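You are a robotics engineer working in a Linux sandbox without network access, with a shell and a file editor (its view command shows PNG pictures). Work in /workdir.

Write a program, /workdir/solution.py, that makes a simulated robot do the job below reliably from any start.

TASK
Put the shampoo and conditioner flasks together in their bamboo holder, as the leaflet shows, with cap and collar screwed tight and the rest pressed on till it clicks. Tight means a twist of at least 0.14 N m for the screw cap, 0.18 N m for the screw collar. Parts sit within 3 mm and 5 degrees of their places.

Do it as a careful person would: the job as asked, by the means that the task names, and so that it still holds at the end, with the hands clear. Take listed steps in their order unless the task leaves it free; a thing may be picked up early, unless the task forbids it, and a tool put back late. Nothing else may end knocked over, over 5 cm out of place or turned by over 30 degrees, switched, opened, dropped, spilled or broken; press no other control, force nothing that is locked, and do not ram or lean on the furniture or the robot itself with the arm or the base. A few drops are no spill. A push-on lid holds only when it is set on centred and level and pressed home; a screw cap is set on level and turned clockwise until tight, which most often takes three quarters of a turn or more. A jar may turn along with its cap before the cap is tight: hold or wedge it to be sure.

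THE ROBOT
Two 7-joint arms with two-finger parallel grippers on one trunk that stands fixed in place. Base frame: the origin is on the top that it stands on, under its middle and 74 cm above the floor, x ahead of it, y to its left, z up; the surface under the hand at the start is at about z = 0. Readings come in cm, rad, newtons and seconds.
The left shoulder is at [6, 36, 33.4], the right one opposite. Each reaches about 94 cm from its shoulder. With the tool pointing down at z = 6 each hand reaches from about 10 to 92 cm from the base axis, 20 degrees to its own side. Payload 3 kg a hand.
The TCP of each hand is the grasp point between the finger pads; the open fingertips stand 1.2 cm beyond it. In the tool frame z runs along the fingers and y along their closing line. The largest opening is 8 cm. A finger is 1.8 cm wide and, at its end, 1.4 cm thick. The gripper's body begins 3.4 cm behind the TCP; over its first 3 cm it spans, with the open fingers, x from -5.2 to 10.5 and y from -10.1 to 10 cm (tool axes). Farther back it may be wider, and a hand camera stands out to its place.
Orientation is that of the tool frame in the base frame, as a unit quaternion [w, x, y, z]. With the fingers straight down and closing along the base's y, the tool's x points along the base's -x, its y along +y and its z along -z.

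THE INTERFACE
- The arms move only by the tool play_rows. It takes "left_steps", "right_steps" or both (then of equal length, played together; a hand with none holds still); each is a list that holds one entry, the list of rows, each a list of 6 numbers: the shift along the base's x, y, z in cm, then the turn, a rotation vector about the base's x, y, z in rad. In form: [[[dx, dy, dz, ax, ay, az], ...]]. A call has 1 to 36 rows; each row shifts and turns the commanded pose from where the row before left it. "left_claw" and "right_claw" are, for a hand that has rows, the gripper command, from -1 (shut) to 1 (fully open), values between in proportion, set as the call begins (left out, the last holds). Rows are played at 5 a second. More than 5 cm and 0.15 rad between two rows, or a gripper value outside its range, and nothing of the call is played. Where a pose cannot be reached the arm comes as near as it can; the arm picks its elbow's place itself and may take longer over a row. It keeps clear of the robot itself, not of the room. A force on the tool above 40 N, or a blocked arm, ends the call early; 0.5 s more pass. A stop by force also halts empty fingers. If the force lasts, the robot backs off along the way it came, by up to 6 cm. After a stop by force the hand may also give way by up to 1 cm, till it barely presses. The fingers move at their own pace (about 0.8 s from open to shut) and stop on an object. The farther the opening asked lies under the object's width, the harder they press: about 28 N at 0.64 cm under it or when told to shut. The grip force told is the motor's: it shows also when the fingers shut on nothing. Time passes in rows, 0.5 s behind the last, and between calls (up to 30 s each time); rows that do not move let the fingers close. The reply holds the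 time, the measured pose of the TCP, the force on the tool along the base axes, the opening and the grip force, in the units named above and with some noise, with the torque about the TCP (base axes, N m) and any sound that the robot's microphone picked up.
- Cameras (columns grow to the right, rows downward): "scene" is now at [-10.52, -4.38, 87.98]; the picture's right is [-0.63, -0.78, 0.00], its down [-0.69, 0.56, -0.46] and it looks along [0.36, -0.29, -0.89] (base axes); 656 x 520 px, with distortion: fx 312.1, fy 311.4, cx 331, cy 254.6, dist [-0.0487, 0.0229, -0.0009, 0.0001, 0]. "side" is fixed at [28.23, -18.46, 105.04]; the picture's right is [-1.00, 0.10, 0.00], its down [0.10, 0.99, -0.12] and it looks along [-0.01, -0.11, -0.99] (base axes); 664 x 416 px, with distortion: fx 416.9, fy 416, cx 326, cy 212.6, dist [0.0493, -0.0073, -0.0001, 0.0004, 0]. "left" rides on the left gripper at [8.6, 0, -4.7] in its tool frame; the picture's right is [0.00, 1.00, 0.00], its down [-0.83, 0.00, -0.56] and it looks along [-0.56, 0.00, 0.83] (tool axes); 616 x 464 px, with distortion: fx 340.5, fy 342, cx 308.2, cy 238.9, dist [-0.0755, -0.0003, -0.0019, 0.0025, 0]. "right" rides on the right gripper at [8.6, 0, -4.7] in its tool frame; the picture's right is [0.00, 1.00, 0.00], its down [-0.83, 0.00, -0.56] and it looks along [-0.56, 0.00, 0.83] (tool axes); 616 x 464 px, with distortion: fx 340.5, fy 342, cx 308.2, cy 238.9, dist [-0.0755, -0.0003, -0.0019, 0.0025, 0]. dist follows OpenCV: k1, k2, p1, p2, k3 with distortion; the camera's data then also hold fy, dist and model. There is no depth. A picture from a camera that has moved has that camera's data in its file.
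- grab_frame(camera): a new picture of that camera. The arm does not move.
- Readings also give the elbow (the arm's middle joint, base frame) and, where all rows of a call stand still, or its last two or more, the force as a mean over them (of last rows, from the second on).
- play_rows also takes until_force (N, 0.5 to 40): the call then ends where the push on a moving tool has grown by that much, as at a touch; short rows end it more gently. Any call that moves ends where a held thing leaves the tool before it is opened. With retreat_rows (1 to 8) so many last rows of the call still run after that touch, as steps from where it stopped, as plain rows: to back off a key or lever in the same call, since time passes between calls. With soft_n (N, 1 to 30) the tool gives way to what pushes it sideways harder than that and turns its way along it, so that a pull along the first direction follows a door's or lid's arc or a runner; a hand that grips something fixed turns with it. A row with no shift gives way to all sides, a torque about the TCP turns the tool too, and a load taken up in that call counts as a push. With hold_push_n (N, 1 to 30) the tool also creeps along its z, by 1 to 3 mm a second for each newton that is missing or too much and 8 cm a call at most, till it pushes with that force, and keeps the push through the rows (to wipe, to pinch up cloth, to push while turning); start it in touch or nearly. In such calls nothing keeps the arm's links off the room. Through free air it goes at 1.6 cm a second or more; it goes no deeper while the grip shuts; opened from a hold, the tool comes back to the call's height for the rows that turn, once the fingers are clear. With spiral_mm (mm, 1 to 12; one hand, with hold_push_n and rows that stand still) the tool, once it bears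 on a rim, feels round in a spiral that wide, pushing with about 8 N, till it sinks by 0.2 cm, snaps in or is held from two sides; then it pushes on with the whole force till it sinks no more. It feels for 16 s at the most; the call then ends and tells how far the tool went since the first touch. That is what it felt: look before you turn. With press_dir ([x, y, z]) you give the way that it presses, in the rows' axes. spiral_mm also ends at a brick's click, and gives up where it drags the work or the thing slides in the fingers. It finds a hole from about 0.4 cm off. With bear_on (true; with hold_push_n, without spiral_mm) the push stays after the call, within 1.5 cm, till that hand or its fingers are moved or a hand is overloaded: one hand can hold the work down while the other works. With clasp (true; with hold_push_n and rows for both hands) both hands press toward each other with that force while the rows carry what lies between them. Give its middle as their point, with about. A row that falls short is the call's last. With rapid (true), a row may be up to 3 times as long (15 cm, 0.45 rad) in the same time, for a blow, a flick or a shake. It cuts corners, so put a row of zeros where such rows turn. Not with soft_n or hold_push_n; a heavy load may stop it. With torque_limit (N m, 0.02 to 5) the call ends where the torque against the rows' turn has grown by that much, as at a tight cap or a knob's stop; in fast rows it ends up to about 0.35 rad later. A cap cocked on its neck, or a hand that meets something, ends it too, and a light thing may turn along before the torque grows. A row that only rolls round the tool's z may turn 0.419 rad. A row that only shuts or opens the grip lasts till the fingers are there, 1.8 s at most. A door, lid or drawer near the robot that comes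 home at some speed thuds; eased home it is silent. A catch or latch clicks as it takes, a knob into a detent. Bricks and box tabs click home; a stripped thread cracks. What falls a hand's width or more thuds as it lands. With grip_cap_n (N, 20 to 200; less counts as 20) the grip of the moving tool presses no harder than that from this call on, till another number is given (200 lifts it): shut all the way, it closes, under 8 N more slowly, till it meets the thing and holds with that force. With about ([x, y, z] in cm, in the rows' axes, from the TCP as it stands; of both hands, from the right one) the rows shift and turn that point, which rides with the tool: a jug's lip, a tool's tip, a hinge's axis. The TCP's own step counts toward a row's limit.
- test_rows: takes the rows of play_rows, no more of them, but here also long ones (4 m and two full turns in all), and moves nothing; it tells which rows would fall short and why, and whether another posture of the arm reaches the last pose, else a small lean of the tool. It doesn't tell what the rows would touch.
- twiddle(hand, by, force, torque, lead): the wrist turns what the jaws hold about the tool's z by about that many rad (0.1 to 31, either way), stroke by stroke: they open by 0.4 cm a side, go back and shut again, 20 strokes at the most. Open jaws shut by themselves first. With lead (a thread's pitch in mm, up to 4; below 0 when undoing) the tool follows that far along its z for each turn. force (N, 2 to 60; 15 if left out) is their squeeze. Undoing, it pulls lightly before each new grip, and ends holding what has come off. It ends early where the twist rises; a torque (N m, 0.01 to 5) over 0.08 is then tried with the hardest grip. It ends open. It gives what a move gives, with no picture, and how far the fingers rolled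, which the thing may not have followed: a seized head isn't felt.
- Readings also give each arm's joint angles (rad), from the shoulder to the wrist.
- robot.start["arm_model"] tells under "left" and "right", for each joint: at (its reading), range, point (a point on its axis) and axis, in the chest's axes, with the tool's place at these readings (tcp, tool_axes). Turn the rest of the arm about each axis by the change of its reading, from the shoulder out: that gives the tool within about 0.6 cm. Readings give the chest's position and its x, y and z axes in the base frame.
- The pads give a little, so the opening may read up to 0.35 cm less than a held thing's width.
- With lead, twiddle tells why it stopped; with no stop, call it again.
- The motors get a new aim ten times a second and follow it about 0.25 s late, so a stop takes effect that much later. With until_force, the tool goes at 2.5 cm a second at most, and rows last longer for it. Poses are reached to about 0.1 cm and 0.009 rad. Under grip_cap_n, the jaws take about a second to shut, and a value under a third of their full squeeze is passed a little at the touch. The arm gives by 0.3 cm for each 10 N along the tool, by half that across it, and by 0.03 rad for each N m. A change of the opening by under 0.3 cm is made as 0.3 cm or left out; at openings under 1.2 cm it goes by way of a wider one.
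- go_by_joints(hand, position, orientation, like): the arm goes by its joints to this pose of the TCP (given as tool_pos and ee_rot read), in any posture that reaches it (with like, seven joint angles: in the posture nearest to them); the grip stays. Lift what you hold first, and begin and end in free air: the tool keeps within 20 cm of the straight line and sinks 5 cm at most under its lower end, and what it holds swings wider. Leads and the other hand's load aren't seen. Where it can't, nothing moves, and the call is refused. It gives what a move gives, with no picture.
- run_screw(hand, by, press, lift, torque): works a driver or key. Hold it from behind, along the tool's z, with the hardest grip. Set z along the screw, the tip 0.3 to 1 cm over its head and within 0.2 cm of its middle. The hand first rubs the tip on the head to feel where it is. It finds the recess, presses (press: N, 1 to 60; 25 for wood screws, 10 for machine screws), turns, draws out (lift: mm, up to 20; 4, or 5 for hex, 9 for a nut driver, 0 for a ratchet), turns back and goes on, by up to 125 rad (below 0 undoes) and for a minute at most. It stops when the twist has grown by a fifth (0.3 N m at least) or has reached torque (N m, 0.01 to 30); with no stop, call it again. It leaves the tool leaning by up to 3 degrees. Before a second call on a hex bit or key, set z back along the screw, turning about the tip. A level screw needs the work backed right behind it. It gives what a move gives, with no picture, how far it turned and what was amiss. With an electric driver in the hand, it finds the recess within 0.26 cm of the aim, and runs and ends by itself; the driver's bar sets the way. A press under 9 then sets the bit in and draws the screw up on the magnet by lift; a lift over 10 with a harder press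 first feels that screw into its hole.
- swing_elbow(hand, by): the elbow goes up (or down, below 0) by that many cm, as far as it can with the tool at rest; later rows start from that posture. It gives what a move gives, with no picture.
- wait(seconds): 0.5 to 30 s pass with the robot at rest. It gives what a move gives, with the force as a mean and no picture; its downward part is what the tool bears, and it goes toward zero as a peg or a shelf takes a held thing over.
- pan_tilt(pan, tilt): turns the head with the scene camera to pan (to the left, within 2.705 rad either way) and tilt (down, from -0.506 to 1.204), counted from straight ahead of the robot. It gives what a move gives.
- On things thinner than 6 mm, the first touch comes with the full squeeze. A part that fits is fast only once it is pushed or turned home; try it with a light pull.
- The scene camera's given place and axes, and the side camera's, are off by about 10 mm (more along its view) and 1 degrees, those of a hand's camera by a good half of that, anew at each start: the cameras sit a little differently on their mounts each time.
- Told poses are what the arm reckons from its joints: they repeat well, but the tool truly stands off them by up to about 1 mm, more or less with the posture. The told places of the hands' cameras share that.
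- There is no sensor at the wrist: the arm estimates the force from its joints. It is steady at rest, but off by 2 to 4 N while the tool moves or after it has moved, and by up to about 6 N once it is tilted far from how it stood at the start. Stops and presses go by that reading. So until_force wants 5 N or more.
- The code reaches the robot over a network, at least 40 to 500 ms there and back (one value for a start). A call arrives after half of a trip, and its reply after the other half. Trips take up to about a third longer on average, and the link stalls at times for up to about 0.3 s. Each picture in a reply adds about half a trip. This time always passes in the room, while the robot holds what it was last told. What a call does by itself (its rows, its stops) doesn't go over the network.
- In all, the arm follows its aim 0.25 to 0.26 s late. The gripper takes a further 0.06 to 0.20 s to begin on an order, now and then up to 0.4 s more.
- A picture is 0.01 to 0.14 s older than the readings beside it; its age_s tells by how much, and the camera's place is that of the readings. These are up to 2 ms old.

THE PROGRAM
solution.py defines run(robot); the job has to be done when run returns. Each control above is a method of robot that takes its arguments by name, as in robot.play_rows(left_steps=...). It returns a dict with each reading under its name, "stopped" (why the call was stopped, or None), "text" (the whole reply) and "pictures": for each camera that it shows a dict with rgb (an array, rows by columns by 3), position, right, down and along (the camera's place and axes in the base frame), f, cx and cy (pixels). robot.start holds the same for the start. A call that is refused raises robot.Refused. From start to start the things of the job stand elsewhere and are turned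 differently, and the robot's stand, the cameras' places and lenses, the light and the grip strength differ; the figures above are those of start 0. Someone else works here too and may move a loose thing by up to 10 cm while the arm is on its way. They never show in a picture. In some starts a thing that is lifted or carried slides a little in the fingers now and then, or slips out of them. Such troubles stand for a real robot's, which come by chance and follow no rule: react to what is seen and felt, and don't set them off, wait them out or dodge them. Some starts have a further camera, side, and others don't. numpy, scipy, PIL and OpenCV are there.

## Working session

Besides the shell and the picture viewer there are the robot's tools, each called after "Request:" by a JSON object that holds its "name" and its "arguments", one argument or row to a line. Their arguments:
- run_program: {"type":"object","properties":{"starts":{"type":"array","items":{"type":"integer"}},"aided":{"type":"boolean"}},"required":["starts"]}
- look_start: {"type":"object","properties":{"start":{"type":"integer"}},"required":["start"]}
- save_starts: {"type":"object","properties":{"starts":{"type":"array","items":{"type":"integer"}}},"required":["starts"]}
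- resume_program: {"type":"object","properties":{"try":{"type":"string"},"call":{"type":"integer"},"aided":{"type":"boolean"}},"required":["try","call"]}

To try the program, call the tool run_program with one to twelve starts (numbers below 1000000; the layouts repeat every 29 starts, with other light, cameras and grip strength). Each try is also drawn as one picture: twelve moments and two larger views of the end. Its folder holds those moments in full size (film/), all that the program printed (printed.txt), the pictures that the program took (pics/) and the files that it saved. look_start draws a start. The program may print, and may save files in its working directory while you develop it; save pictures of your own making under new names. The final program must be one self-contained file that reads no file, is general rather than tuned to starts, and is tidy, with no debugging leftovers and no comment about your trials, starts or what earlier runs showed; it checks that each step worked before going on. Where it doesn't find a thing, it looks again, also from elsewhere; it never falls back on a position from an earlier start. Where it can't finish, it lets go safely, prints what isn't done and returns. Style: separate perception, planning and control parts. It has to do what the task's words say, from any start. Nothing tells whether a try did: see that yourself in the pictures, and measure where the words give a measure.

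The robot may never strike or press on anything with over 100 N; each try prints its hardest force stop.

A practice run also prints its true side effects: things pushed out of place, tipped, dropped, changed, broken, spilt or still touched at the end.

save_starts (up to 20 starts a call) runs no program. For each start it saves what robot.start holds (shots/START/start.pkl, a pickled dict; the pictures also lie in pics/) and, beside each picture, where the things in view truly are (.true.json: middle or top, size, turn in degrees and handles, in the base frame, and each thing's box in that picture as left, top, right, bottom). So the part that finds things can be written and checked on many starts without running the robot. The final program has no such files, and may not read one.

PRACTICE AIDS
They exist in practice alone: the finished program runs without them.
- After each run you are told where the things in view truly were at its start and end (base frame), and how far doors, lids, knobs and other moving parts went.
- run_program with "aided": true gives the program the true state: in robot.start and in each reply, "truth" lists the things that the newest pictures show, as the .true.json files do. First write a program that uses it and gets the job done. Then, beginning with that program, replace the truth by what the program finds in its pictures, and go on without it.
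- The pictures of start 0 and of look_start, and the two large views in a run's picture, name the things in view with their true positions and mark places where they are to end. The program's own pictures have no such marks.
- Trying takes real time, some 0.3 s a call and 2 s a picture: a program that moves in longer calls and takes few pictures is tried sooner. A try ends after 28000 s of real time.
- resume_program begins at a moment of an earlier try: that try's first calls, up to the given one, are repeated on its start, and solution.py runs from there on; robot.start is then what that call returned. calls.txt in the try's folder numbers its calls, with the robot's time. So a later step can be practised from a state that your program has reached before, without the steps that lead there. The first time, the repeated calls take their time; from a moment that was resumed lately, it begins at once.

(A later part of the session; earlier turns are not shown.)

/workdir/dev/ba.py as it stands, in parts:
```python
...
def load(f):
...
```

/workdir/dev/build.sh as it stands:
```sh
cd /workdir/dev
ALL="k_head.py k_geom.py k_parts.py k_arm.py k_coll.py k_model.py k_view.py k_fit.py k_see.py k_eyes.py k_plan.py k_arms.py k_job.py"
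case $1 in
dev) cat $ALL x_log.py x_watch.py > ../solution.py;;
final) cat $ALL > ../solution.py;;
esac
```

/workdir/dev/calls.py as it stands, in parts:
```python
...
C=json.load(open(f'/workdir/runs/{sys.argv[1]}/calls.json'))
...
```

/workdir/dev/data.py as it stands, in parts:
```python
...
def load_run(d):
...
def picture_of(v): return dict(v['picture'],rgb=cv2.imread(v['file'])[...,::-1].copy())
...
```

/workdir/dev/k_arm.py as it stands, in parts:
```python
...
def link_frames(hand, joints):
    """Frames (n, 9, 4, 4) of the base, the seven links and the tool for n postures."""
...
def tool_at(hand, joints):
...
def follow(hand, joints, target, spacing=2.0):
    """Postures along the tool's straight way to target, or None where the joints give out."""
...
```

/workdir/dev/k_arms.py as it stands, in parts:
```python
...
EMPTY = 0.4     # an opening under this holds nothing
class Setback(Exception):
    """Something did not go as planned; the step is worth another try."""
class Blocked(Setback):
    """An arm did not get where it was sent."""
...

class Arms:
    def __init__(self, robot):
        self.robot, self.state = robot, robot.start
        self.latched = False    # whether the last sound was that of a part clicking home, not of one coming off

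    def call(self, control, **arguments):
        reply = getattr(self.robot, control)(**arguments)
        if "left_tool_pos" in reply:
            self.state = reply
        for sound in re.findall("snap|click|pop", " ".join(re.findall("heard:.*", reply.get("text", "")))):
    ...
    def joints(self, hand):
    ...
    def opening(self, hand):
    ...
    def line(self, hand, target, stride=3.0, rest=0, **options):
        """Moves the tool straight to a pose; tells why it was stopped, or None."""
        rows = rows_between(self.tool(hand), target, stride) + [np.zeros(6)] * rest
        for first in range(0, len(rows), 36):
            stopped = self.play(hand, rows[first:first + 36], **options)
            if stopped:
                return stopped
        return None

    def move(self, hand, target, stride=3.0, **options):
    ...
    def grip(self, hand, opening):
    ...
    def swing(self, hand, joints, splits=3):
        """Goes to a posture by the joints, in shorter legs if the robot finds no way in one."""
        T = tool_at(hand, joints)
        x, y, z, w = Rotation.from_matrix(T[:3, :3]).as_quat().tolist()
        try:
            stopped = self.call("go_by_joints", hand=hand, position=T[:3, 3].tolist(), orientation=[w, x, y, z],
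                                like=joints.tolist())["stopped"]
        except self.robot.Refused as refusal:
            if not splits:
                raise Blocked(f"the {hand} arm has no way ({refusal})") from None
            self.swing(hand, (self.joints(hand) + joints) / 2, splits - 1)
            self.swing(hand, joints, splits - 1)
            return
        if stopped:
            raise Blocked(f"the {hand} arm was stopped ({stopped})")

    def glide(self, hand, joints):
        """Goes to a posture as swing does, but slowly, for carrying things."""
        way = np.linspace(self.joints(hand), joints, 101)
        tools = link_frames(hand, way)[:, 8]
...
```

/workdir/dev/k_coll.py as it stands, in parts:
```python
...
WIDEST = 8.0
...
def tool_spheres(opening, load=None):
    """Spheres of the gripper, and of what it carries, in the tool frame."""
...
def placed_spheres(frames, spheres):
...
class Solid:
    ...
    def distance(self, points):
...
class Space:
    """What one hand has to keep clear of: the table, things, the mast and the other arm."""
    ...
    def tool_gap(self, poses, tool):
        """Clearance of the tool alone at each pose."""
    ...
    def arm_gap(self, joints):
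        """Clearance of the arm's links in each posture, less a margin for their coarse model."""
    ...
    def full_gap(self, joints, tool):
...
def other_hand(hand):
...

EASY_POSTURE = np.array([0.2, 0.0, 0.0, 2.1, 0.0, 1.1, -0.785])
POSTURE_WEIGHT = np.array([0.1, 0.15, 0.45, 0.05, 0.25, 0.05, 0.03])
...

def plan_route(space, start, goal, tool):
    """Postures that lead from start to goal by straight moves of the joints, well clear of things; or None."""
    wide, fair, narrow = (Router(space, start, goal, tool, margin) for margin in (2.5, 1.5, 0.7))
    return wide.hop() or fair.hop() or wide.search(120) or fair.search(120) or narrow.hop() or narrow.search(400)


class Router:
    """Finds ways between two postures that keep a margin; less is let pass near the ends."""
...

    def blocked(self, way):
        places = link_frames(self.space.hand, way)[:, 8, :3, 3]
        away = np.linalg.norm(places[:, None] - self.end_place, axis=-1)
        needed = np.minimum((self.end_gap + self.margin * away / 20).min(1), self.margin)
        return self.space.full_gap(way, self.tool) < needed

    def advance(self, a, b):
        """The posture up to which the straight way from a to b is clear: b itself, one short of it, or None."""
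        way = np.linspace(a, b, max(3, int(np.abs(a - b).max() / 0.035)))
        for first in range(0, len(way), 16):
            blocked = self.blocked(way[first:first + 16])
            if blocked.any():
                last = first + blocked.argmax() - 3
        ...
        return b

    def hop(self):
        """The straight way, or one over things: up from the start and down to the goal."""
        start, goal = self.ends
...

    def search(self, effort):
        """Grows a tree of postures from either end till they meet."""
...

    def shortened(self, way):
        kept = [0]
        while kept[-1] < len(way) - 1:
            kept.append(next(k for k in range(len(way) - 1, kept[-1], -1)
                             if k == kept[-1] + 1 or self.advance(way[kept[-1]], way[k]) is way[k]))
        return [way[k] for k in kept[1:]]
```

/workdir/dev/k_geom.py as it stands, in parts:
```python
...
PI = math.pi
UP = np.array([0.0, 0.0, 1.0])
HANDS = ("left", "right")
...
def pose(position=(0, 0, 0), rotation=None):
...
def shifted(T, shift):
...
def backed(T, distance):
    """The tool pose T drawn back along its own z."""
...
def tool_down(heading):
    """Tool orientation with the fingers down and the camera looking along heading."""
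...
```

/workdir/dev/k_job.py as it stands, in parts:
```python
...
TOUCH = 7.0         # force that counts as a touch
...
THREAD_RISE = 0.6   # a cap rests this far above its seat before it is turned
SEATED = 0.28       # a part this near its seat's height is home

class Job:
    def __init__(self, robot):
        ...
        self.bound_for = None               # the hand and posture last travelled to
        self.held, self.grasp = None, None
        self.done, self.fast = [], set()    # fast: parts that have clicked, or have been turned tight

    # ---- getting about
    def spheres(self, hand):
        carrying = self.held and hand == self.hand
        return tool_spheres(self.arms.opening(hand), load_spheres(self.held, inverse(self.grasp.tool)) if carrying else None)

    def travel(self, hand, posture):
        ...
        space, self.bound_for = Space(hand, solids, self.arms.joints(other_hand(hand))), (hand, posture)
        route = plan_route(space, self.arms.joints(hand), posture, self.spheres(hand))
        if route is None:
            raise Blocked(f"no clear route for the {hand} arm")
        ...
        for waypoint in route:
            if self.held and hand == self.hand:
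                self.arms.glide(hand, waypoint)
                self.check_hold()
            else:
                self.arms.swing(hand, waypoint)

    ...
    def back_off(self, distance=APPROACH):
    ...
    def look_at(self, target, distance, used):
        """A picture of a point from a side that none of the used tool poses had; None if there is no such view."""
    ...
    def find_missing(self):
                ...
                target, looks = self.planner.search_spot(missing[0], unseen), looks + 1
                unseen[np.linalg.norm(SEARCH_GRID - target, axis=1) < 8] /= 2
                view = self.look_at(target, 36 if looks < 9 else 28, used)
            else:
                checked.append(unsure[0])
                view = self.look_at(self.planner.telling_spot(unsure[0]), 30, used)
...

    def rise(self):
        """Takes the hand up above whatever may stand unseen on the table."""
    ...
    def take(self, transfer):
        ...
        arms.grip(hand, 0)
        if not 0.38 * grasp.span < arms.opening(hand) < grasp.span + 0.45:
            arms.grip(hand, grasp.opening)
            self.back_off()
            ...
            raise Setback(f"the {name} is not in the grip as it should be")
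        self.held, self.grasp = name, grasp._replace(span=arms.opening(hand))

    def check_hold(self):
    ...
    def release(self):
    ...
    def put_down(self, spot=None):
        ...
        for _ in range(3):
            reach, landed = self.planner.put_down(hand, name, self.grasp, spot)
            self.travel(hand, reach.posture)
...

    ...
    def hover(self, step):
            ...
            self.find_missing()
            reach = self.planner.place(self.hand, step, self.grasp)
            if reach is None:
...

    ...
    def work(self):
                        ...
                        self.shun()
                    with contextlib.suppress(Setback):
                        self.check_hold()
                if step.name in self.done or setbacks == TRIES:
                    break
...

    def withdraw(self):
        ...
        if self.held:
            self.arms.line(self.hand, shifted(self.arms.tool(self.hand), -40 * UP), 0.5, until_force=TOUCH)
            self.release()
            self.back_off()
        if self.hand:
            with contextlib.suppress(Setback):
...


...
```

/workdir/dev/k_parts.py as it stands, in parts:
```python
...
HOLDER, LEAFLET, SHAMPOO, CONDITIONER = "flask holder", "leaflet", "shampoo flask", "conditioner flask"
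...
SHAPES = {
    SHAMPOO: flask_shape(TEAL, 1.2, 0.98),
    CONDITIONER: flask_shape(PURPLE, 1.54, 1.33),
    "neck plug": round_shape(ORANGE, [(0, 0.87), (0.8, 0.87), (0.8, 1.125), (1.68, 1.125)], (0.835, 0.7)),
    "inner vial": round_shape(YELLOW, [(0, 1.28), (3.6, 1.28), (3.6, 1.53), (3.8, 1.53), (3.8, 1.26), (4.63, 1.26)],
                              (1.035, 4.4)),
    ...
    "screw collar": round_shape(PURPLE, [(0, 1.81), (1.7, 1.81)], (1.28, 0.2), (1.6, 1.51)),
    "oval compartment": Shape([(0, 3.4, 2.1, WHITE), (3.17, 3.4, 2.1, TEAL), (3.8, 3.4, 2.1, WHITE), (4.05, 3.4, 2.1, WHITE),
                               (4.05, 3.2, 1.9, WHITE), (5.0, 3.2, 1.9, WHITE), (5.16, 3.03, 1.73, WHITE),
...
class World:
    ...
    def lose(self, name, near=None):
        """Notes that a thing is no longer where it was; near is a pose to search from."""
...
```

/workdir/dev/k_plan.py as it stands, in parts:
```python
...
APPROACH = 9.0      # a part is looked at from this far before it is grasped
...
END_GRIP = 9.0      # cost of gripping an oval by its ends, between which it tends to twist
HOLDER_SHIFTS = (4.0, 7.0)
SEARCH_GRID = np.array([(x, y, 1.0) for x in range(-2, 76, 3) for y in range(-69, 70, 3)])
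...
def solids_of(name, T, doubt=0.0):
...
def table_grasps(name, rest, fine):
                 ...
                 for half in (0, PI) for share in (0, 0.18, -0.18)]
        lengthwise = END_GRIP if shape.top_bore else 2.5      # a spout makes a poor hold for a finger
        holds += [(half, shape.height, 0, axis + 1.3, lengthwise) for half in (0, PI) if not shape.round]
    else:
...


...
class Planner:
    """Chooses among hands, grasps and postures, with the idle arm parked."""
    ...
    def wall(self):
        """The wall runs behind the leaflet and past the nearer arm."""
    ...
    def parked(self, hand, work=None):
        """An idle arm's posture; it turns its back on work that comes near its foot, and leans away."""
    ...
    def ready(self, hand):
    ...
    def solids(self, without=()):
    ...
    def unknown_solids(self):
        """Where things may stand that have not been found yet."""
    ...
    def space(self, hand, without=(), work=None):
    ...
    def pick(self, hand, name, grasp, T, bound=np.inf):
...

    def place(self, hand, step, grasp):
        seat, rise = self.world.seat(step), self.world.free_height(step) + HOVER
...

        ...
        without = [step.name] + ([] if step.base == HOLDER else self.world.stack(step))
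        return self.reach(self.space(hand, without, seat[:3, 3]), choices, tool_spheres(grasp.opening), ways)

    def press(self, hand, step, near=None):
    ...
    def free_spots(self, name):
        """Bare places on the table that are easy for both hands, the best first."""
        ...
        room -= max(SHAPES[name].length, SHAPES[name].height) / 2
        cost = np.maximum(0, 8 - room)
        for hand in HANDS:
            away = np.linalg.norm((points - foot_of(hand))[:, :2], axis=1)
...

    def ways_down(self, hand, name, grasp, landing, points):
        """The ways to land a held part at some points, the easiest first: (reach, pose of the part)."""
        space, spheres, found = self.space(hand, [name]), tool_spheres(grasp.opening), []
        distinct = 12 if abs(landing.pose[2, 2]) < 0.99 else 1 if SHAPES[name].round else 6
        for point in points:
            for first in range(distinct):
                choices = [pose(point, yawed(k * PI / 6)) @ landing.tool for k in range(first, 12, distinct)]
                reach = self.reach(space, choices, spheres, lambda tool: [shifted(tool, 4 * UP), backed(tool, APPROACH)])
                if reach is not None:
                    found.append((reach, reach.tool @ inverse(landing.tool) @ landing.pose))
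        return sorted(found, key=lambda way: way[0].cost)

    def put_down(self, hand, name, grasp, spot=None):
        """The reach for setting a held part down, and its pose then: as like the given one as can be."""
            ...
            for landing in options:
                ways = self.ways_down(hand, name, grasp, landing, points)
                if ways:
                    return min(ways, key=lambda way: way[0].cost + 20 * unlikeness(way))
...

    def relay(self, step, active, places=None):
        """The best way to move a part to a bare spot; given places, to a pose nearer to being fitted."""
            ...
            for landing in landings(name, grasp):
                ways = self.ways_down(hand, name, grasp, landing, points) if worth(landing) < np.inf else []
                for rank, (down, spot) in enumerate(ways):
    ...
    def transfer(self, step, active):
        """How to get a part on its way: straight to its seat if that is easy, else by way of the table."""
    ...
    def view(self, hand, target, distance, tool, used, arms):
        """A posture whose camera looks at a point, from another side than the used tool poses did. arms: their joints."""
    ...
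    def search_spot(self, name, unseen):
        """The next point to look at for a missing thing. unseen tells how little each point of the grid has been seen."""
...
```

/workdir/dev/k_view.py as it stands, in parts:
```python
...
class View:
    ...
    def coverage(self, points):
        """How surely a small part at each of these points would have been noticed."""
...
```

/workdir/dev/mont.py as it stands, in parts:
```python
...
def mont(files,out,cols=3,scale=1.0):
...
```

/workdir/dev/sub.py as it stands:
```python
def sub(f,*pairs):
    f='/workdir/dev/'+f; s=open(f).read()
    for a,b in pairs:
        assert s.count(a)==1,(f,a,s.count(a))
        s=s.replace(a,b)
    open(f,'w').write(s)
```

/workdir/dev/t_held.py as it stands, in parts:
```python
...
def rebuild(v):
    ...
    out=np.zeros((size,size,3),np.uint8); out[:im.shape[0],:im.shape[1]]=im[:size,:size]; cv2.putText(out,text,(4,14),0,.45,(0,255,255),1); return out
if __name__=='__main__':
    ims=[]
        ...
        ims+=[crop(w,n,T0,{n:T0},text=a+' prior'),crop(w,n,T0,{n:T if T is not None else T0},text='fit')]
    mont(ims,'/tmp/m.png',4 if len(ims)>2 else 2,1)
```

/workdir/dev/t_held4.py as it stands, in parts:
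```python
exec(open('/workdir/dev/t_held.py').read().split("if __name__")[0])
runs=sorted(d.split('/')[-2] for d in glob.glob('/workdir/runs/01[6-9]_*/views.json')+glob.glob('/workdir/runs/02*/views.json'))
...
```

```bash
cd /workdir && cat dev/k_eyes.py && grep -n "def coverage" -A22 dev/k_view.py
```

```text
# --------------------------------------------------------------------------
# Perception: keeping what is known of the things up to date
# --------------------------------------------------------------------------

FOUND = 0.95        # least merit of a thing that is newly found
PRESENT = 0.6       # least merit of one that is where it was expected
GLIMPSED = 0.3      # and of one that is known to be there, but is seen badly
SLIPS = ((0.07, 0.007, 0.0), (0.3, 0.015, 0.08), (0.3, 0.12, 0.3))    # slide, swing, and the merit by which such a slip must show


class Eyes:
    def __init__(self, world):
        self.world, self.mounts, self.casts, self.first_views = world, {}, {}, {}
        self.vouched = set()    # things that were missed in one picture, and then found at the same place

    def view(self, camera, picture, joints, tool, opening):
        view = View(camera, picture, joints, tool, opening, self.mounts.get(camera, np.eye(4)))
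        casts = self.casts.setdefault(camera, [])
        casts += [cast for cast in [view.cast()] if cast is not None]
        view.classify(np.median(casts, 0) if casts else np.zeros(3))
        view.things = self.standing()
        self.first_views = {name: first for name, first in self.first_views.items() if name in self.world.unsure}
        return view

    def standing(self, *without):
        """The poses of the things whose places are known."""
        gone = [*self.world.lost, *without]
        gone += [part for name in gone for part in self.world.carried_by(name)]
        return {name: T for name, T in self.world.poses.items() if name not in gone}

    def riders(self, name):
        return {part: inverse(self.world.poses[name]) @ self.world.poses[part] for part in self.world.carried_by(name)}

    def error(self, view, T):
        """How far off a place may be that is read from this picture."""
        distance = np.linalg.norm(T[:3, 3] - view.eye)
        return 0.05 + 0.005 * distance if view.camera in self.mounts else 0.4 + 0.018 * distance

    def calibrate(self, views):
        """Finds how a hand's camera sits on its mount from pictures of the holder; tells whether that worked."""
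        things = {name: self.world.poses[name] for name in [HOLDER] + self.world.carried_by(HOLDER)}
        fit = best_mount(views, things) if len(views) > 2 else None
        if fit is None or fit.doubt.max() > 1 / 6 or np.median(fit.agreement) < 0.9 - 0.06 * len(views):
            return False
        self.mounts[views[0].camera] = fit.mount
        self.world.put(HOLDER, fit.poses[HOLDER], 0.15)
        for view in views:
            self.review(view)
        return True

    def forget(self, name):
        """Notes that a thing has been felt not to be at its place."""
        self.vouched.discard(name)
        self.world.lose(name)

    # ---- things on the table

    def search(self, view, name):
        """The best match of a thing anywhere on the table, if it is good enough."""
        least, seen = (0.7 * FOUND, 0.5) if name == LEAFLET else (FOUND, 0.5 if name == HOLDER else 0.7)
        found = detections(view, name, self.standing(name), self.riders(name))
        return next((match for match in found if match.merit > least and match.seen > seen), None)

    def discover(self, view, names):
        """Looks for things whose places are not known, the big ones first; lists those that it finds."""
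        found = []
        for name in sorted(names, key=lambda name: -MODELS[name].radius):
            match = self.search(view, name)
            if match is not None:
                if name in self.world.lost and apart(name, match.pose, self.world.poses[name]) < MOVED:
                    self.vouched.add(name)
                self.world.put(name, match.pose, self.error(view, match.pose))
                self.world.unsure.add(name)
                self.first_views[name] = view
                found.append(name)
                self.drop_lookalikes()
        view.things = self.standing()
        return found

    def drop_lookalikes(self):
        """Gives up finds that lie behind things found since: it was these that were seen."""
        for name in self.world.unsure & set(SHAPES):
            if matched(self.first_views[name], name, self.world.poses[name], self.standing(name)).seen < 0.45:
                self.world.lose(name)

    def tracked(self, view, name, T, freedom, pivot=None):
        """The match of a thing near a pose. The parts that sit on it speak for it, too."""
        group = {name: T, **{part: T @ X for part, X in self.riders(name).items()}}
        others = self.standing(name)
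        motion = fitted(view, group, others, middle_of(name, T) if pivot is None else pivot, freedom)[0]
        things = {**others, **{part: motion @ X for part, X in group.items()}}
        matches = {part: matched(view, part, things[part], {other: X for other, X in things.items() if other != part})
                   for part in group}
        telling = [match for part, match in matches.items() if part == name or match.seen > 0.3]
        return max(telling, key=lambda match: (max(match.merit, PRESENT), match.seen))._replace(pose=things[name])

    def check(self, view, name, wanted, strict):
        """Looks whether a thing is still at its place; one that is wanted is measured afresh."""
        T, doubt = self.world.poses[name], self.world.doubts[name]
        if not wanted and not view.shows(apply(T, MODELS[name].patches.points[:40]), self.standing(name)).mean() > 0.4:
            return True
        slack = math.hypot(doubt, self.error(view, T)) + (0.3 if wanted else 0.1)
        freedom = on_table(slack, min(0.15, slack / MODELS[name].radius))
        match = self.tracked(view, name, T, freedom)
        if strict and name in SHAPES:
            other = self.tracked(view, name, turned_round(name, T), freedom)
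            match = other if other.merit > match.merit + 0.05 else match
        plain = match.seen > 0.7 and view.scale(T[:3, 3]) > 6
        if plain and name in self.world.unsure and unit(view.eye - T[:3, 3]) @ unit(self.first_views[name].eye - T[:3, 3]) < 0.95:
            self.world.unsure.remove(name)
            strict = strict or match.merit < PRESENT
        absent = match.merit < PRESENT and (strict or (plain and match.fill < 0.2))
        closer = self.error(view, T) < 0.8 * doubt and match.seen > 0.7
        rival = self.search(view, name) if absent or strict or (closer and match.merit < 1.5 * FOUND) else None
        if rival is not None and rival.merit > match.merit + 0.15:
            self.vouched.discard(name)
            self.world.put(name, rival.pose, self.error(view, rival.pose))
            return apart(name, rival.pose, T) < MOVED + 2 * doubt
        if absent and name not in self.vouched:
            self.world.lose(name)
            return False
        if match.merit > PRESENT and (wanted or closer):
            self.world.put(name, match.pose, self.error(view, T))
        return True

    def refine_leaflet(self, view):
        T, doubt = self.world.poses[LEAFLET], self.world.doubts[LEAFLET]
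        if doubt > 0.6 and view.camera in self.mounts:
            motion, left = fitted(view, {LEAFLET: T}, self.standing(LEAFLET), T[:3, 3], on_table(doubt, doubt / 80))
            outline = view.outline({LEAFLET: motion @ T}, self.standing(LEAFLET))
            if left.max() < 0.25 and np.average(view.agreement(outline, 1.2)[1], weights=outline.lengths) > 0.5:
                self.world.put(LEAFLET, motion @ T, 0.5)
                self.world.unsure.discard(LEAFLET)

    def review(self, view, subject=None, held=None, strict=False):
        """Checks the things against a picture and measures the subject; lists those that are not where they were.
        With strict, the subject counts as gone unless the picture shows it."""
        names = [HOLDER] + [step.name for step in self.world.loose() if step.name != held]
        wanted = HOLDER if subject in self.world.bases else subject
        moved = [name for name in sorted(names, key=lambda name: -MODELS[name].radius) if name in self.standing()
                 and not self.check(view, name, name == wanted, strict and name == wanted)]
        if subject in self.world.bases and HOLDER not in self.world.lost:
            self.measure_flask(view, subject)
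        self.refine_leaflet(view)
        self.discover(view, [name for name in self.world.missing(held) if name not in moved])
        return moved

    # ---- things in the hand and on their seats

    def measure_flask(self, view, name):
        """Measures a flask that stands in the holder, where it has a little play."""
        seat = nearest_likeness(SHAPES[name], self.world.seat(step_of(name)), self.world.poses[name])
        match = self.tracked(view, name, seat, np.diag([0.15, 0.15, 0.04, 0.01, 0.01, 0.02]), seat[:3, 3])
        if match.merit > GLIMPSED:
            self.world.put(name, match.pose)

    def locate_held(self, view, name):
        """The pose of the part in the fingers, between which it may have slid or turned; None if it is not made out."""
        T, (x, y, z) = self.world.poses[name], view.tool[:3, :3].T
        twist, matches = 0.1 * abs(T[:3, 0] @ y) + 0.01, []
        for slide, swing, handicap in SLIPS:
            freedom = np.array([[*slide * x, 0, 0, 0], [*0.05 * y, 0, 0, 0], [*slide * z, 0, 0, 0], [0, 0, 0, *swing * y],
                                [0, 0, 0, *0.015 * np.cross(y, T[:3, 2])], [0, 0, 0, *twist * T[:3, 2]]])
            match = self.tracked(view, name, T, freedom, view.tool[:3, 3])
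            matches.append(match._replace(merit=match.merit - handicap))
        match = ranked(matches)[0]
        return match.pose if match.merit > GLIMPSED else None

    def rise_on_seat(self, view, step):
        """How far a part stands above its place on its base; None if the picture does not show it there."""
        world, name = self.world, step.name
        del world.bases[name]
        self.check(view, HOLDER, True, False)
        if step.base != HOLDER:
            self.measure_flask(view, step.base)
        world.fix(step)
        seat, play = world.seat(step), 0.15 if step.base == HOLDER else 0.06
        match = self.tracked(view, name, seat, np.diag([play, play, 0.6, 0.012, 0.012, 0.03]))
        return (middle_of(name, match.pose) - middle_of(name, seat))[2] if match.merit > PRESENT else None
125:    def coverage(self, points):
126-        """How surely a small part at each of these points would have been noticed."""
127-        return (self.scale(points) > 6) * np.mean([self.shows(points + 1.5 * yawed(k * PI / 2)[0], self.things) for k in range(4)], 0) ** 2
128-
129-    def level_points(self, pixels, height):
130-        """Where the rays through pixels meet a level plane; far off for those that don't."""
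131-        rays = self.rays(pixels)
132-        return self.eye + rays * np.abs(self.eye[2] - height) / np.maximum(rays[:, 2:] * np.sign(height - self.eye[2]), 0.01)
133-
134-    def scale(self, point):
135-        """Pixels to a cm at a point."""
136-        return self.lens[0, 0] / np.linalg.norm(point - self.eye, axis=-1)
137-
138-    def outline(self, group, others):
139-        """The visible pieces of the contours and creases of some things, with others standing about."""
140-        things = {**others, **group}
141-        return joined([self.contours(name, T, {other: X for other, X in things.items() if other != name})
142-                       for name, T in group.items()])
143-
144-    def contours(self, name, T, others):
145-        model = MODELS[name]
146-        sight = unit(apply(inverse(T), self.eye) - model.edges.points)
147-        facing = np.einsum("nsi,ni->ns", model.edges.normals, sight) > 0
```

```bash
cd /workdir && cat > /tmp/a.py <<'E'
exec(open('/workdir/dev/t_held.py').read().split("if __name__")[0])
import json
V=load_run('020_start149'); C=json.load(open('/workdir/runs/020_start149/calls.json'))
ims=[]
for v in V:
    if v['call']>412:
        im=picture_of(v)['rgb'][...,::-1].copy(); cv2.putText(im,str(v['call'])+v['camera']+str(np.round(v['tool'][:3,3])),(5,20),0,.7,(0,255,255),2); ims.append(im)
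mont(ims[:6],'/tmp/m.png',3,.66)
v=V[-1]; w,E=rebuild(v); W=E.world; P=Planner(W); print(P.wall_hand,P.wall().T.round(2),W.poses[LEAFLET].round(2))
unseen=np.ones(len(SEARCH_GRID))
for k in range(12):
    t=P.search_spot('oval compartment',unseen); unseen[np.linalg.norm(SEARCH_GRID-t,axis=1)<8]/=2
    r=[P.view(h,t,36 if k<8 else 28,tool_spheres(4),[],{h:P.ready(h),other_hand(h):P.parked(other_hand(h))}) is not None for h in HANDS]
    print(t,r,P.wall().distance(t).round(1))
    if k<6: unseen*=1-.95*rebuild([x for x in V if x['call']>412][k])[0].coverage(SEARCH_GRID)
E
python3 /tmp/a.py
```

```text
right [[  0.67   0.75   0.   104.88]
 [  0.75  -0.67   0.   -37.32]
 [  0.     0.     1.     0.  ]
 [  0.     0.     0.     1.  ]] [[-0.79  0.62  0.   59.6 ]
 [-0.62 -0.79  0.    6.25]
 [ 0.    0.    1.    0.  ]
 [ 0.    0.    0.    1.  ]]
[ 28. -18.   1.] [True, True] 20.2
[25.  9.  1.] [True, True] 40.4
[ 22. -42.   1.] [True, False] 8.7
[ 52. -12.   1.] [True, True] 6.3
[4. 9. 1.] [True, True] 56.1
[  7. -57.   1.] [False, True] 9.9
[  7. -57.   1.] [False, True] 9.9
[61. -3.  1.] [True, True] 5.6
[  7. -57.   1.] [False, False] 9.9
[  7. -57.   1.] [False, False] 9.9
[  7. -57.   1.] [False, False] 9.9
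[  7. -57.   1.] [False, False] 9.9
```

View /tmp/m.png

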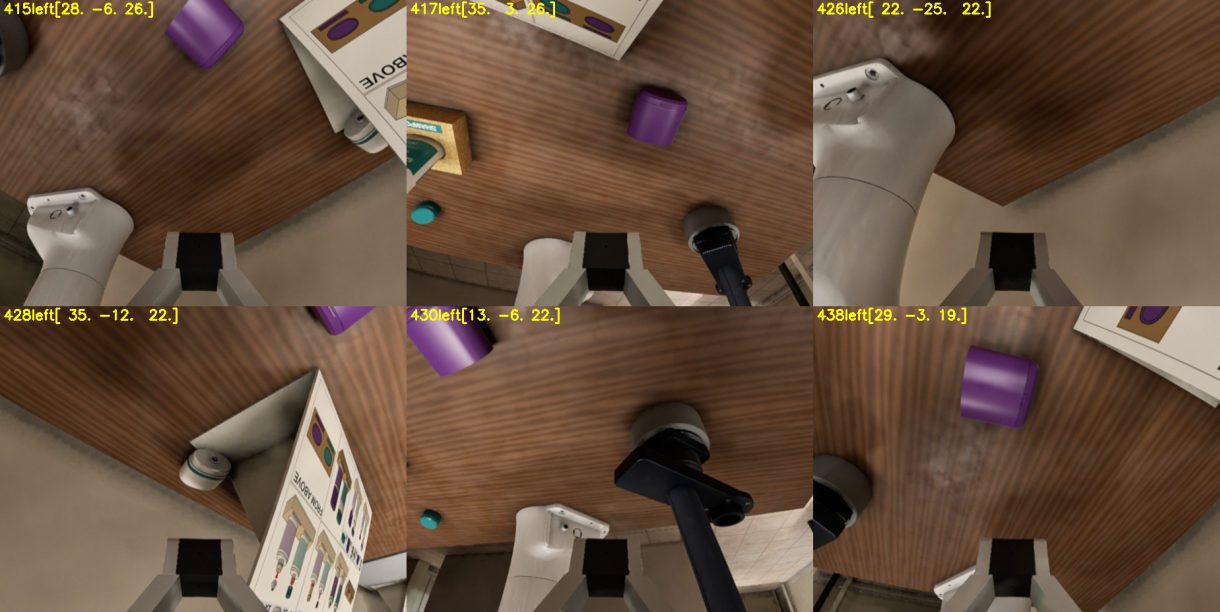

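```bash
cd /workdir && cat > dev/t_hit.py <<'E'
exec(open('/workdir/dev/t_held.py').read().split("if __name__")[0])
import json
run,i=sys.argv[1],int(sys.argv[2])
V=load_run(run); C=json.load(open(f'/workdir/runs/{run}/calls.json'))
v=[x for x in V if x['call']<i][-1]; w,E=rebuild(v); W=E.world; P=Planner(W); h=C[i][1]['hand']
j=max(k for k in range(i) if isinstance(C[k][2],dict) and h+'_joint angles' in C[k][2])
a=np.array(C[j][2][h+'_joint angles']); b=np.array(C[i][1]['like']); t=tool_spheres(C[j][2][h+'_opening'])
way=np.linspace(a,b,13); sp=Space(h,P.solids([v['held']])+P.unknown_solids(),np.array(C[j][2][other_hand(h)+'_joint angles']))
F=link_frames(h,way)[:,8]; print(a,b)
for q,f,g,k in zip(way,F,sp.arm_gap(way),sp.tool_gap(F,t)): print(f[:3,3].round(1),round(g,1),round(k,1),end=' | ')
if isinstance(C[i][2],dict):
    s=np.array(C[i][2][h+'_joint angles']); print('\nstop',s,(s-a)/(b-a),sp.arm_gap(s),sp.tool_gap(link_frames(h,s)[:,8],t))
    c=placed_spheres(tool_at(h,s),t); print({n:round(min((x.distance(c)-t[:,3]).min() for x in solids_of(n,T)),1) for n,T in W.poses.items()})
E
python3 dev/t_hit.py 020_start149 208; python3 dev/calls.py 020_start149 203 209 | cut -c1-200; grep -n -B3 -A3 "fell short\|has no way" runs/020_start146/log.txt | cut -c1-200
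```

```text
[-2.32   1.278  1.454  2.784 -0.935  0.586 -0.878] [-1.39   0.159  0.867  2.311 -0.357  0.344 -1.233]
[44.7 44.7 19.7] 3.1 5.5 | [44.9 45.2 16.8] 4.5 4.1 | [45.1 46.1 14.3] 5.9 4.5 | [45.2 47.4 12.1] 7.4 5.4 | [45.5 49.1 10.4] 8.9 5.7 | [45.9 51.1  9.4] 10.4 6.2 | [46.6 53.4  9. ] 11.9 6.0 | [47.7 55.8  9.5] 12.4 6.6 | [49.1 58.2 10.8] 12.9 7.8 | [50.8 60.5 12.9] 13.3 10.4 | [52.9 62.4 16. ] 13.8 14.0 | [55.2 63.8 20. ] 14.2 15.8 | [57.7 64.5 24.9] 14.7 18.2 | 
stop [-1.529  0.628  1.265  2.419 -0.021  0.475 -1.347] [0.851 0.581 0.322 0.771 1.58  0.459 1.32 ] [8.872] [2.519]
{'leaflet': np.float64(22.8), 'flask holder': np.float64(10.8), 'conditioner flask': np.float64(2.5), 'oval compartment': np.float64(25.2), 'short flask top': np.float64(20.3), 'screw cap': np.float64(13.9), 'neck plug': np.float64(13.1), 'inner vial': np.float64(37.4), 'screw collar': np.float64(57.5), 'shampoo flask': np.float64(7.7), 'tall flask top': np.float64(42.7), 'nozzle insert': np.float64(43.3)}
203 play_rows left {'until_force': 7.0} (16, [-0.01, -0.05, -5.6, 0.01, -0.0, 0.0]) [48.75, 39.42, 13.59] [-5.4, 1.4, 1.8] 6.63 [-1.937, 1.168, 1.194, 2.69, -1.162, 0.274, -0.675] stopped in row 14 (l
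204 play_rows left {'left_claw': 1.0} (1, [0.0, 0.0, 0.0, 0.0, 0.0, 0.0]) [48.75, 39.42, 13.59] [-5.4, 1.7, 1.2] 8.0 [-1.937, 1.168, 1.194, 2.69, -1.162, 0.274, -0.675] 
205 play_rows left {} (3, [-4.03, 5.22, 6.13, 0.0, 0.0, 0.0]) [44.62, 44.74, 19.73] [-3.3, 0.4, -0.2] 8.0 [-2.321, 1.278, 1.456, 2.786, -0.934, 0.588, -0.88] 
206 grab_frame left {} None None None None None 
207 play_rows left {'left_claw': -0.0625} (1, [0.0, 0.0, 0.0, 0.0, 0.0, 0.0]) [44.67, 44.74, 19.7] [-3.3, 0.3, -0.1] 3.74 [-2.32, 1.278, 1.454, 2.784, -0.935, 0.586, -0.878] 
208 go_by_joints left {} None [57.2, 41.16, 16.11] [-4.2, 1.6, 6.3] 3.76 [-1.529, 0.628, 1.265, 2.419, -0.021, 0.475, -1.347] stopped (left hand): the force on the tool passed its limit at 40 N (the r
209 play_rows left {'left_claw': -0.0625} (1, [0.0, 0.0, 0.0, 0.0, 0.0, 0.0]) [57.22, 41.16, 16.12] [-3.9, 1.6, 6.2] 3.76 [-1.531, 0.63, 1.267, 2.421, -0.023, 0.471, -1.353] 
67-#118 t=220.1 carry_out inner vial left cost 8.4 lean 60 at [  7.4 -23.7   2.8] spot [34.  8.  0.]
68-   v28 sight inner vial by [ 0.04 -0.17  0.02] 
69-  #126 play_rows left {'until_force': 14.0} t=237.6 p=[7.75, -23.37, 3.15] F=[1.7, -3.7, -0.1] o=4.53  
70:inner vial: the left hand fell short (None)
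71-#127 t=239.0 carry_out inner vial left cost 8.8 lean 36 at [  7.3 -23.8   3.9] spot [30.  2.  0.]
72-   v29 sight inner vial by [ 0.08  0.18 -0.02] 
73-  #134 play_rows left {'until_force': 14.0} t=255.2 p=[7.31, -23.6, 4.02] F=[1.8, -1.5, 0.4] o=4.53  
--
93-  #185 go_by_joints REFUSED it found no way there; nothing moved
94-  #187 go_by_joints REFUSED it found no way there; nothing moved
95-  #189 go_by_joints REFUSED it found no way there; nothing moved
96:inner vial: the right arm has no way (it found no way there; nothing moved)
97-#189 t=345.4 carry_out inner vial right cost 7.8 lean 27 at [28.5 12.9  2. ] spot [30.  2.  0.]
98-   v37 sight inner vial by [-0.02  0.06 -0.01] 
99-  #194 play_rows right {'until_force': 14.0} t=358.7 p=[28.52, 13.0, 2.07] F=[0.5, -0.2, 0.7] o=4.53  
```

```bash
cd /workdir && cat > dev/t_carry.py <<'E'
import json,glob,re,sys
import numpy as np
P={'put_down':[],'fit':[]}
for d in sorted(sum([glob.glob(f'/workdir/runs/{r}_*') for r in sys.argv[1:]],[])):
    try: C=json.load(open(d+'/calls.json')); L=open(d+'/log.txt').read().split('\n')
    except Exception as e: continue
    for l in L:
        m=re.match(r'#(\d+) t=(\S+) (put_down|fit)',l)
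        if not m: continue
        n=int(m[1]); c,k,r=C[n]; h=k.get('hand') or k.get('camera') or ('left' if 'left_steps' in k else 'right'); z=[];p=[]
        for c,k,r in C[n:]:
            if c=='grab_frame': break
            if isinstance(r,dict) and h+'_tool_pos' in r: p.append(r[h+'_tool_pos']); t=r['t']
        if len(p)>1: p=np.array(p); P[m[3]].append((p[:,2].max(),p[:,2].max()-max(p[0,2],p[-1,2]),np.linalg.norm(p[0,:2]-p[-1,:2]),t-float(m[2])))
for k,v in P.items(): print(k,len(v),'\n peak, excess, distance, time at 25/50/75/90/100 %\n',np.percentile(v,[25,50,75,90,100],axis=0).T.round(0))
E
python3 dev/t_carry.py 018 019 020
```

```text
put_down 161 
 peak, excess, distance, time at 25/50/75/90/100 %
 [[ 12.  19.  26.  30. 124.]
 [  3.   8.  15.  20. 118.]
 [ 12.  24.  38.  48.  63.]
 [ 10.  14.  19.  23.  83.]]
fit 324 
 peak, excess, distance, time at 25/50/75/90/100 %
 [[23. 25. 27. 34. 70.]
 [ 0.  2.  4. 11. 47.]
 [15. 21. 28. 33. 59.]
 [ 9. 11. 16. 19. 26.]]
```

```bash
cd /workdir && python3 - <<'E'
import json,glob,collections
c=collections.Counter()
for d in glob.glob('/workdir/runs/0[12][0789]_*'):
    try: C=json.load(open(d+'/calls.json'))
    except Exception: continue
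    for n,k,r in C:
        if isinstance(r,dict):
            for h in('left','right'):
                o=r.get(h+'_opening')
                if o is not None and o<.6: c[o]+=1
print(sorted(c.items()))
E
grep -n "EMPTY" dev/*.py | cut -c1-140; grep -n "plan_route\|ways_down\|put_down\|\.place(" dev/fake.py dev/x_*.py dev/t_*.py | cut -c1-140
```

```text
[(0.0, 923), (0.2, 82), (0.41, 1), (0.42, 1)]
dev/k_arms.py:7:EMPTY = 0.4     # an opening under this holds nothing
dev/k_arms.py:121:            if stopped and self.opening(hand) < EMPTY:
dev/k_job.py:212:        if self.held and self.arms.opening(self.hand) < EMPTY:
dev/x_geo.py:14:        route=plan_route(Space(h,P.solids(),g.q(other_hand(h))),g.q(h),q,tool)
dev/x_log.py:40:_trace(Job,'survey calibrate carry_out put_down fit confirm press_again screw_again withdraw look_at'.split())
dev/x_probe.py:10:        for x in plan_route(Space(h,P.solids(),g.q(other_hand(h))),g.q(h),q,tool): r=g.go_split(h,x)
dev/x_rig.py:51:        route=plan_route(s.space(h,skip),s.q(h),q,tool)
dev/t_carry.py:3:P={'put_down':[],'fit':[]}
dev/t_carry.py:8:        m=re.match(r'#(\d+) t=(\S+) (put_down|fit)',l)
dev/t_drop.py:17:        what=[x for x in L[:j] if re.match(r'#\d+ t=\S+ (put_down|fit|carry_out)',x)][-1].split()[2]
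```

```bash
cd /workdir/dev && cp -r /workdir/dev /tmp/dev_before_021 && python3 - <<'E'
from sub import sub
sub('k_arms.py',
('EMPTY = 0.4     # an opening under this holds nothing\n\n\n','\n'),
('''        """Goes to a posture by the joints, in shorter legs if the robot finds no way in one."""
        T = tool_at(hand, joints)
        x, y, z, w = Rotation.from_matrix(T[:3, :3]).as_quat().tolist()
        try:
            stopped = self.call("go_by_joints", hand=hand, position=T[:3, 3].tolist(), orientation=[w, x, y, z],
                                like=joints.tolist())["stopped"]
        except self.robot.Refused as refusal:
            if not splits:
                raise Blocked(f"the {hand} arm has no way ({refusal})") from None
            self.swing(hand, (self.joints(hand) + joints) / 2, splits - 1)
            self.swing(hand, joints, splits - 1)
            return
        if stopped:
            raise Blocked(f"the {hand} arm was stopped ({stopped})")

    def glide(self, hand, joints):
        """Goes to a posture as swing does, but slowly, for carrying things."""
''','''        """Goes straight to a posture by the joints, in shorter legs if the robot finds no way in one."""
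        for leg in flat_legs(hand, self.joints(hand), joints):
            T = tool_at(hand, leg)
            x, y, z, w = Rotation.from_matrix(T[:3, :3]).as_quat().tolist()
            try:
                stopped = self.call("go_by_joints", hand=hand, position=T[:3, 3].tolist(), orientation=[w, x, y, z],
                                    like=leg.tolist())["stopped"]
            except self.robot.Refused as refusal:
                if not splits:
                    raise Blocked(f"the {hand} arm has no way ({refusal})") from None
                self.swing(hand, (self.joints(hand) + leg) / 2, splits - 1)
                self.swing(hand, leg, splits - 1)
                continue
            if stopped:
                raise Blocked(f"the {hand} arm was stopped ({stopped})")

    def glide(self, hand, joints, check_load):
        """Goes to a posture as swing does, but slowly, for carrying things."""
'''),
('''            if stopped and self.opening(hand) < EMPTY:
                return
''','''            if stopped:
                self.grip(hand, 0)
            check_load()
'''),
('''class Arms:
''','''def flat_legs(hand, start, goal):
    """Postures along the straight way of the joints, between which the tool hardly bulges or sags.
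    Where it would do so by much, go_by_joints takes a way of its own, which may lead through things."""
    places = link_frames(hand, np.linspace(start, goal, 21))[:, 8, :3, 3]
    bulge = np.linalg.norm(places - np.linspace(places[0], places[-1], 21), axis=1).max()
    if bulge < 12 and places[[0, -1], 2].min() - places[:, 2].min() < 2.5:
        return [goal]
    return flat_legs(hand, start, (start + goal) / 2) + flat_legs(hand, (start + goal) / 2, goal)


class Arms:
'''))
sub('k_coll.py',
('''def plan_route(space, start, goal, tool):
    """Postures that lead from start to goal by straight moves of the joints, well clear of things; or None."""
    wide, fair, narrow = (Router(space, start, goal, tool, margin) for margin in (2.5, 1.5, 0.7))
    return wide.hop() or fair.hop() or wide.search(120) or fair.search(120) or narrow.hop() or narrow.search(400)
''','''def plan_route(space, start, goal, tool, low=False):
    """Postures that lead from start to goal by straight moves of the joints, well clear of things; or None."""
    wide, fair, narrow = (Router(space, start, goal, tool, margin) for margin in (2.5, 1.5, 0.7))
    route = (wide.skim() if low else None) or wide.hop() or fair.hop()
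    return route or wide.search(120) or fair.search(120) or narrow.hop() or narrow.search(400)
'''),
('''    def blocked(self, way):
        places = link_frames(self.space.hand, way)[:, 8, :3, 3]
''','''    def blocked(self, way, band):
        places = link_frames(self.space.hand, way)[:, 8, :3, 3]
'''),
('''        return self.space.full_gap(way, self.tool) < needed

    def advance(self, a, b):
        """The posture up to which the straight way from a to b is clear: b itself, one short of it, or None."""
''','''        return (self.space.full_gap(way, self.tool) < needed) | (places[:, 2] < band[0]) | (places[:, 2] > band[1])

    def advance(self, a, b, band=ANY_HEIGHT):
        """The posture up to which the straight way from a to b is clear: b itself, one short of it, or None."""
'''),
('blocked = self.blocked(way[first:first + 16])','blocked = self.blocked(way[first:first + 16], band)'),
('''    def hop(self):
''','''    def skim(self):
        """A way on which the tool stays low, so that a thing that slips from it does not fall far."""
        start, goal = self.ends
        stops = np.linspace(start, goal, 3 + int(np.abs(goal - start).max() / 0.4))
        tools, slope = link_frames(self.space.hand, stops)[:, 8], np.linspace(*self.end_place[:, 2], len(stops))
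        for lift in (2, 5, 8, 11, 14):
            heights = np.minimum(slope + lift, max(slope.max(), slope.min() + lift))
            band = (slope.min() - 1.5, heights.max() + 2.5)
            rises = [follow(self.space.hand, stop, shifted(T, (height - T[2, 3]) * UP), 4)
                     for stop, T, height in zip(stops, tools, heights)]
            if all(rise is not None for rise in rises):
                way = [start, *(rise[-1] for rise in rises), goal]
                if all(self.advance(a, b, band) is b for a, b in zip(way, way[1:])):
                    return self.shortened(way, band)
        return None

    def hop(self):
'''),
('''    def shortened(self, way):
''','''    def shortened(self, way, band=ANY_HEIGHT):
'''),
('self.advance(way[kept[-1]], way[k]) is way[k]','self.advance(way[kept[-1]], way[k], band) is way[k]'),
('''EASY_POSTURE =''','''ANY_HEIGHT = (-np.inf, np.inf)
EASY_POSTURE ='''))
sub('k_plan.py',
('''        lengthwise = END_GRIP if shape.top_bore else 2.5      # a spout makes a poor hold for a finger
        holds += [(half, shape.height, 0, axis + 1.3, lengthwise) for half in (0, PI) if not shape.round]''',
'''        holds += [(half, shape.height, 0, 2 * axis - 0.1, 4) for half in (0, PI) if not shape.round]    # by rim and top'''),
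('HOLDER_SHIFTS = (4.0, 7.0)','CARRYING = 0.05     # cost of each cm that a part is carried over the table\nHOLDER_SHIFTS = (4.0, 7.0)'),
('''    def place(self, hand, step, grasp):''','''    def place(self, hand, step, grasp, near=None):'''),
('tool_spheres(grasp.opening), ways)\n','tool_spheres(grasp.opening), ways, near)\n'),
('''        cost = np.maximum(0, 8 - room)
''','''        cost = np.maximum(0, 8 - room) + CARRYING * np.linalg.norm(points - self.world.poses[name][:3, 3], axis=1)
'''),
('''    def ways_down(self, hand, name, grasp, landing, points):
''','''    def ways_down(self, hand, name, grasp, landing, points, near):
'''),
('''        for point in points:
            for first in range(distinct):''','''        for point in points:
            carrying = CARRYING * np.linalg.norm((point - tool_at(hand, near)[:3, 3])[:2])
            for first in range(distinct):'''),
('''lambda tool: [shifted(tool, 4 * UP), backed(tool, APPROACH)])
                if reach is not None:
                    found.append((reach, reach.tool''','''lambda tool: [shifted(tool, 4 * UP), backed(tool, APPROACH)], near)
                if reach is not None:
                    found.append((reach._replace(cost=reach.cost + carrying), reach.tool'''),
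('''    def put_down(self, hand, name, grasp, spot=None):''','''    def put_down(self, hand, name, grasp, near, spot=None):'''),
('''                ways = self.ways_down(hand, name, grasp, landing, points)
                if ways:''','''                ways = self.ways_down(hand, name, grasp, landing, points, near)
                if ways:'''),
('''    def relay(self, step''','''    def over_bare_spot(self, hand, name, near):
        """The reach for laying down a part that hangs in the fingers in some unknown way; or None."""
        choices = [pose(spot + 6 * UP, tool_down(a)) for spot in self.free_spots(name) for a in np.arange(6) * PI / 3]
        return self.reach(self.space(hand, [name]), choices, tool_spheres(WIDEST),
                          lambda tool: [backed(tool, max(APPROACH, SHAPES[name].height))], near)

    def relay(self, step'''),
('self.ways_down(hand, name, grasp, landing, points) if worth','self.ways_down(hand, name, grasp, landing, points, pick.posture) if worth'))
sub('k_job.py',
('SEATED = 0.28 ','EMPTY = 0.05        # an opening under this holds nothing\nSEATED = 0.28 '),
('''        self.held, self.grasp = None, None
''','''        self.held, self.grasp = None, None
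        self.least_opening = EMPTY          # under this, the part no longer sits in the fingers as it was taken
'''),
('''        route = plan_route(space, self.arms.joints(hand), posture, self.spheres(hand))
''','''        carrying = self.held and hand == self.hand
        route = plan_route(space, self.arms.joints(hand), posture, self.spheres(hand), low=carrying)
'''),
('''            if self.held and hand == self.hand:
                self.arms.glide(hand, waypoint)
                self.check_hold()
''','''            if carrying:
                self.arms.glide(hand, waypoint, self.check_hold)
'''),
('''                unseen[np.linalg.norm(SEARCH_GRID - target, axis=1) < 8] /= 2
                view = self.look_at(target, 36 if looks < 9 else 28, used)
''','''                view = self.look_at(target, 36 if looks < 9 else 28, used)
                unseen[np.linalg.norm(SEARCH_GRID - target, axis=1) < (8 if view else 15)] /= 2 if view else 4
'''),
('''        if not 0.38 * grasp.span < arms.opening(hand) < grasp.span + 0.45:
''','''        self.least_opening = grasp.span * (0.38 if transfer.dragged or SHAPES[name].round else 0.8)
        if not self.least_opening < arms.opening(hand) < grasp.span + 0.45:
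'''),
('self.held, self.grasp = name, grasp._replace(span=arms.opening(hand))','self.held, self.grasp = name, grasp'),
('''        if self.held and self.arms.opening(self.hand) < EMPTY:
            name, self.held = self.held, None
            self.world.lose(name, self.arms.tool(self.hand))
            raise Setback(f"the {name} slipped out of the fingers")
''','''        """Makes sure that the part has not slipped out of the fingers, nor swung round between them."""
        name = self.held
        if name and self.arms.opening(self.hand) < self.least_opening:
            self.arms.grip(self.hand, 0)
            place = self.shed() if self.arms.opening(self.hand) > EMPTY else self.arms.tool(self.hand)
            self.release()
            self.world.lose(name, place)
            raise Setback(f"the {name} slipped in the fingers")

    def shed(self):
        """Lays the held part on the table, however it may hang in the fingers; gives the tool's pose there."""
        self.least_opening = EMPTY
        reach = self.planner.over_bare_spot(self.hand, self.held, self.arms.joints(self.hand))
        if reach is not None:
            with contextlib.suppress(Blocked):
                self.travel(self.hand, reach.posture)
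        tool = self.arms.tool(self.hand)
        self.arms.line(self.hand, shifted(tool, (2 - tool[2, 3]) * UP), 0.5, until_force=TOUCH)
        place, self.held = self.arms.tool(self.hand), None
        self.arms.grip(self.hand, self.arms.opening(self.hand) + 1.5)
        self.back_off()
        return place
'''),
('self.planner.put_down(hand, name, self.grasp, spot)','self.planner.put_down(hand, name, self.grasp, self.arms.joints(hand), spot)'),
('reach = self.planner.place(self.hand, step, self.grasp)','reach = self.planner.place(self.hand, step, self.grasp, self.arms.joints(self.hand))'),
('''            self.arms.line(self.hand, shifted(self.arms.tool(self.hand), -40 * UP), 0.5, until_force=TOUCH)
            self.release()
            self.back_off()
''','''            with contextlib.suppress(Setback):
                self.shed()
'''))
E
grep -n "\.span" k_*.py; head -12 k_arms.py; cd /workdir && bash dev/build.sh dev && grep -n "go_by_joints" -A22 dev/fake.py | head -60
```

```text
k_job.py:206:        self.least_opening = grasp.span * (0.38 if transfer.dragged or SHAPES[name].round else 0.8)
k_job.py:207:        if not self.least_opening < arms.opening(hand) < grasp.span + 0.45:
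k_view.py:150:        outline = self.pieces(apply(T, edges.points), edges.spans @ T[:3, :3].T, colours)


# --------------------------------------------------------------------------
# Control: single moves of the arms
# --------------------------------------------------------------------------


class Setback(Exception):
    """Something did not go as planned; the step is worth another try."""


class Blocked(Setback):
25:    def go_by_joints(s,hand,like,**k): d=abs(s.q[hand]-like).max(); s.set(hand,like); return s.out(1.2+d*1.2)
26-    def play_rows(s,**k):
27-        text=''; stopped=None
28-        for h in HANDS:
29-            if h+'_steps' not in k: continue
30-            rows=k[h+'_steps'][0]; assert len(rows)<=36; T=tool_at(h,s.q[h])
31-            for r in rows:
32-                assert np.linalg.norm(r[:3])<=5 and np.linalg.norm(r[3:])<=.15,r
33-                T=stepped(T,np.array(r))
34-            if 'until_force' in k and k['until_force']<=7: T=shifted(T,(.3 if k['until_force']==6 else .5)*UP); stopped='force'
35-            if 'hold_push_n' in k and k['hold_push_n']>20: text='heard: snap'
36-            w=[s.q[h]]; X=tool_at(h,s.q[h])
37-            for r in rows[:-1]:
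38-                X=stepped(X,np.array(r)); w=w if w is None else follow(h,w[-1],X)
39-            w=w if w is None else follow(h,w[-1],T)
40-            if w is None: print('FAKE: short',T[:3,3].round(1),s.q[h].round(2)); stopped='short'; continue
41-            s.set(h,w[-1])
42-            if h+'_claw' in k:
43-                o=(k[h+'_claw']+1)*4; assert 0<=o<=8
44-                if o==0:
45-                    d,n=min((min(float(so.distance(T[:3,3]+.4*T[:3,2])) for so in solids_of(n,X)),n) for n,X in s.P.items())
46-                    if d<.5: s.held=(h,n,inverse(T)@s.P[n]); o=2.2 if n==HOLDER else min(SHAPES[n].width,SHAPES[n].height)
47-                else:
```

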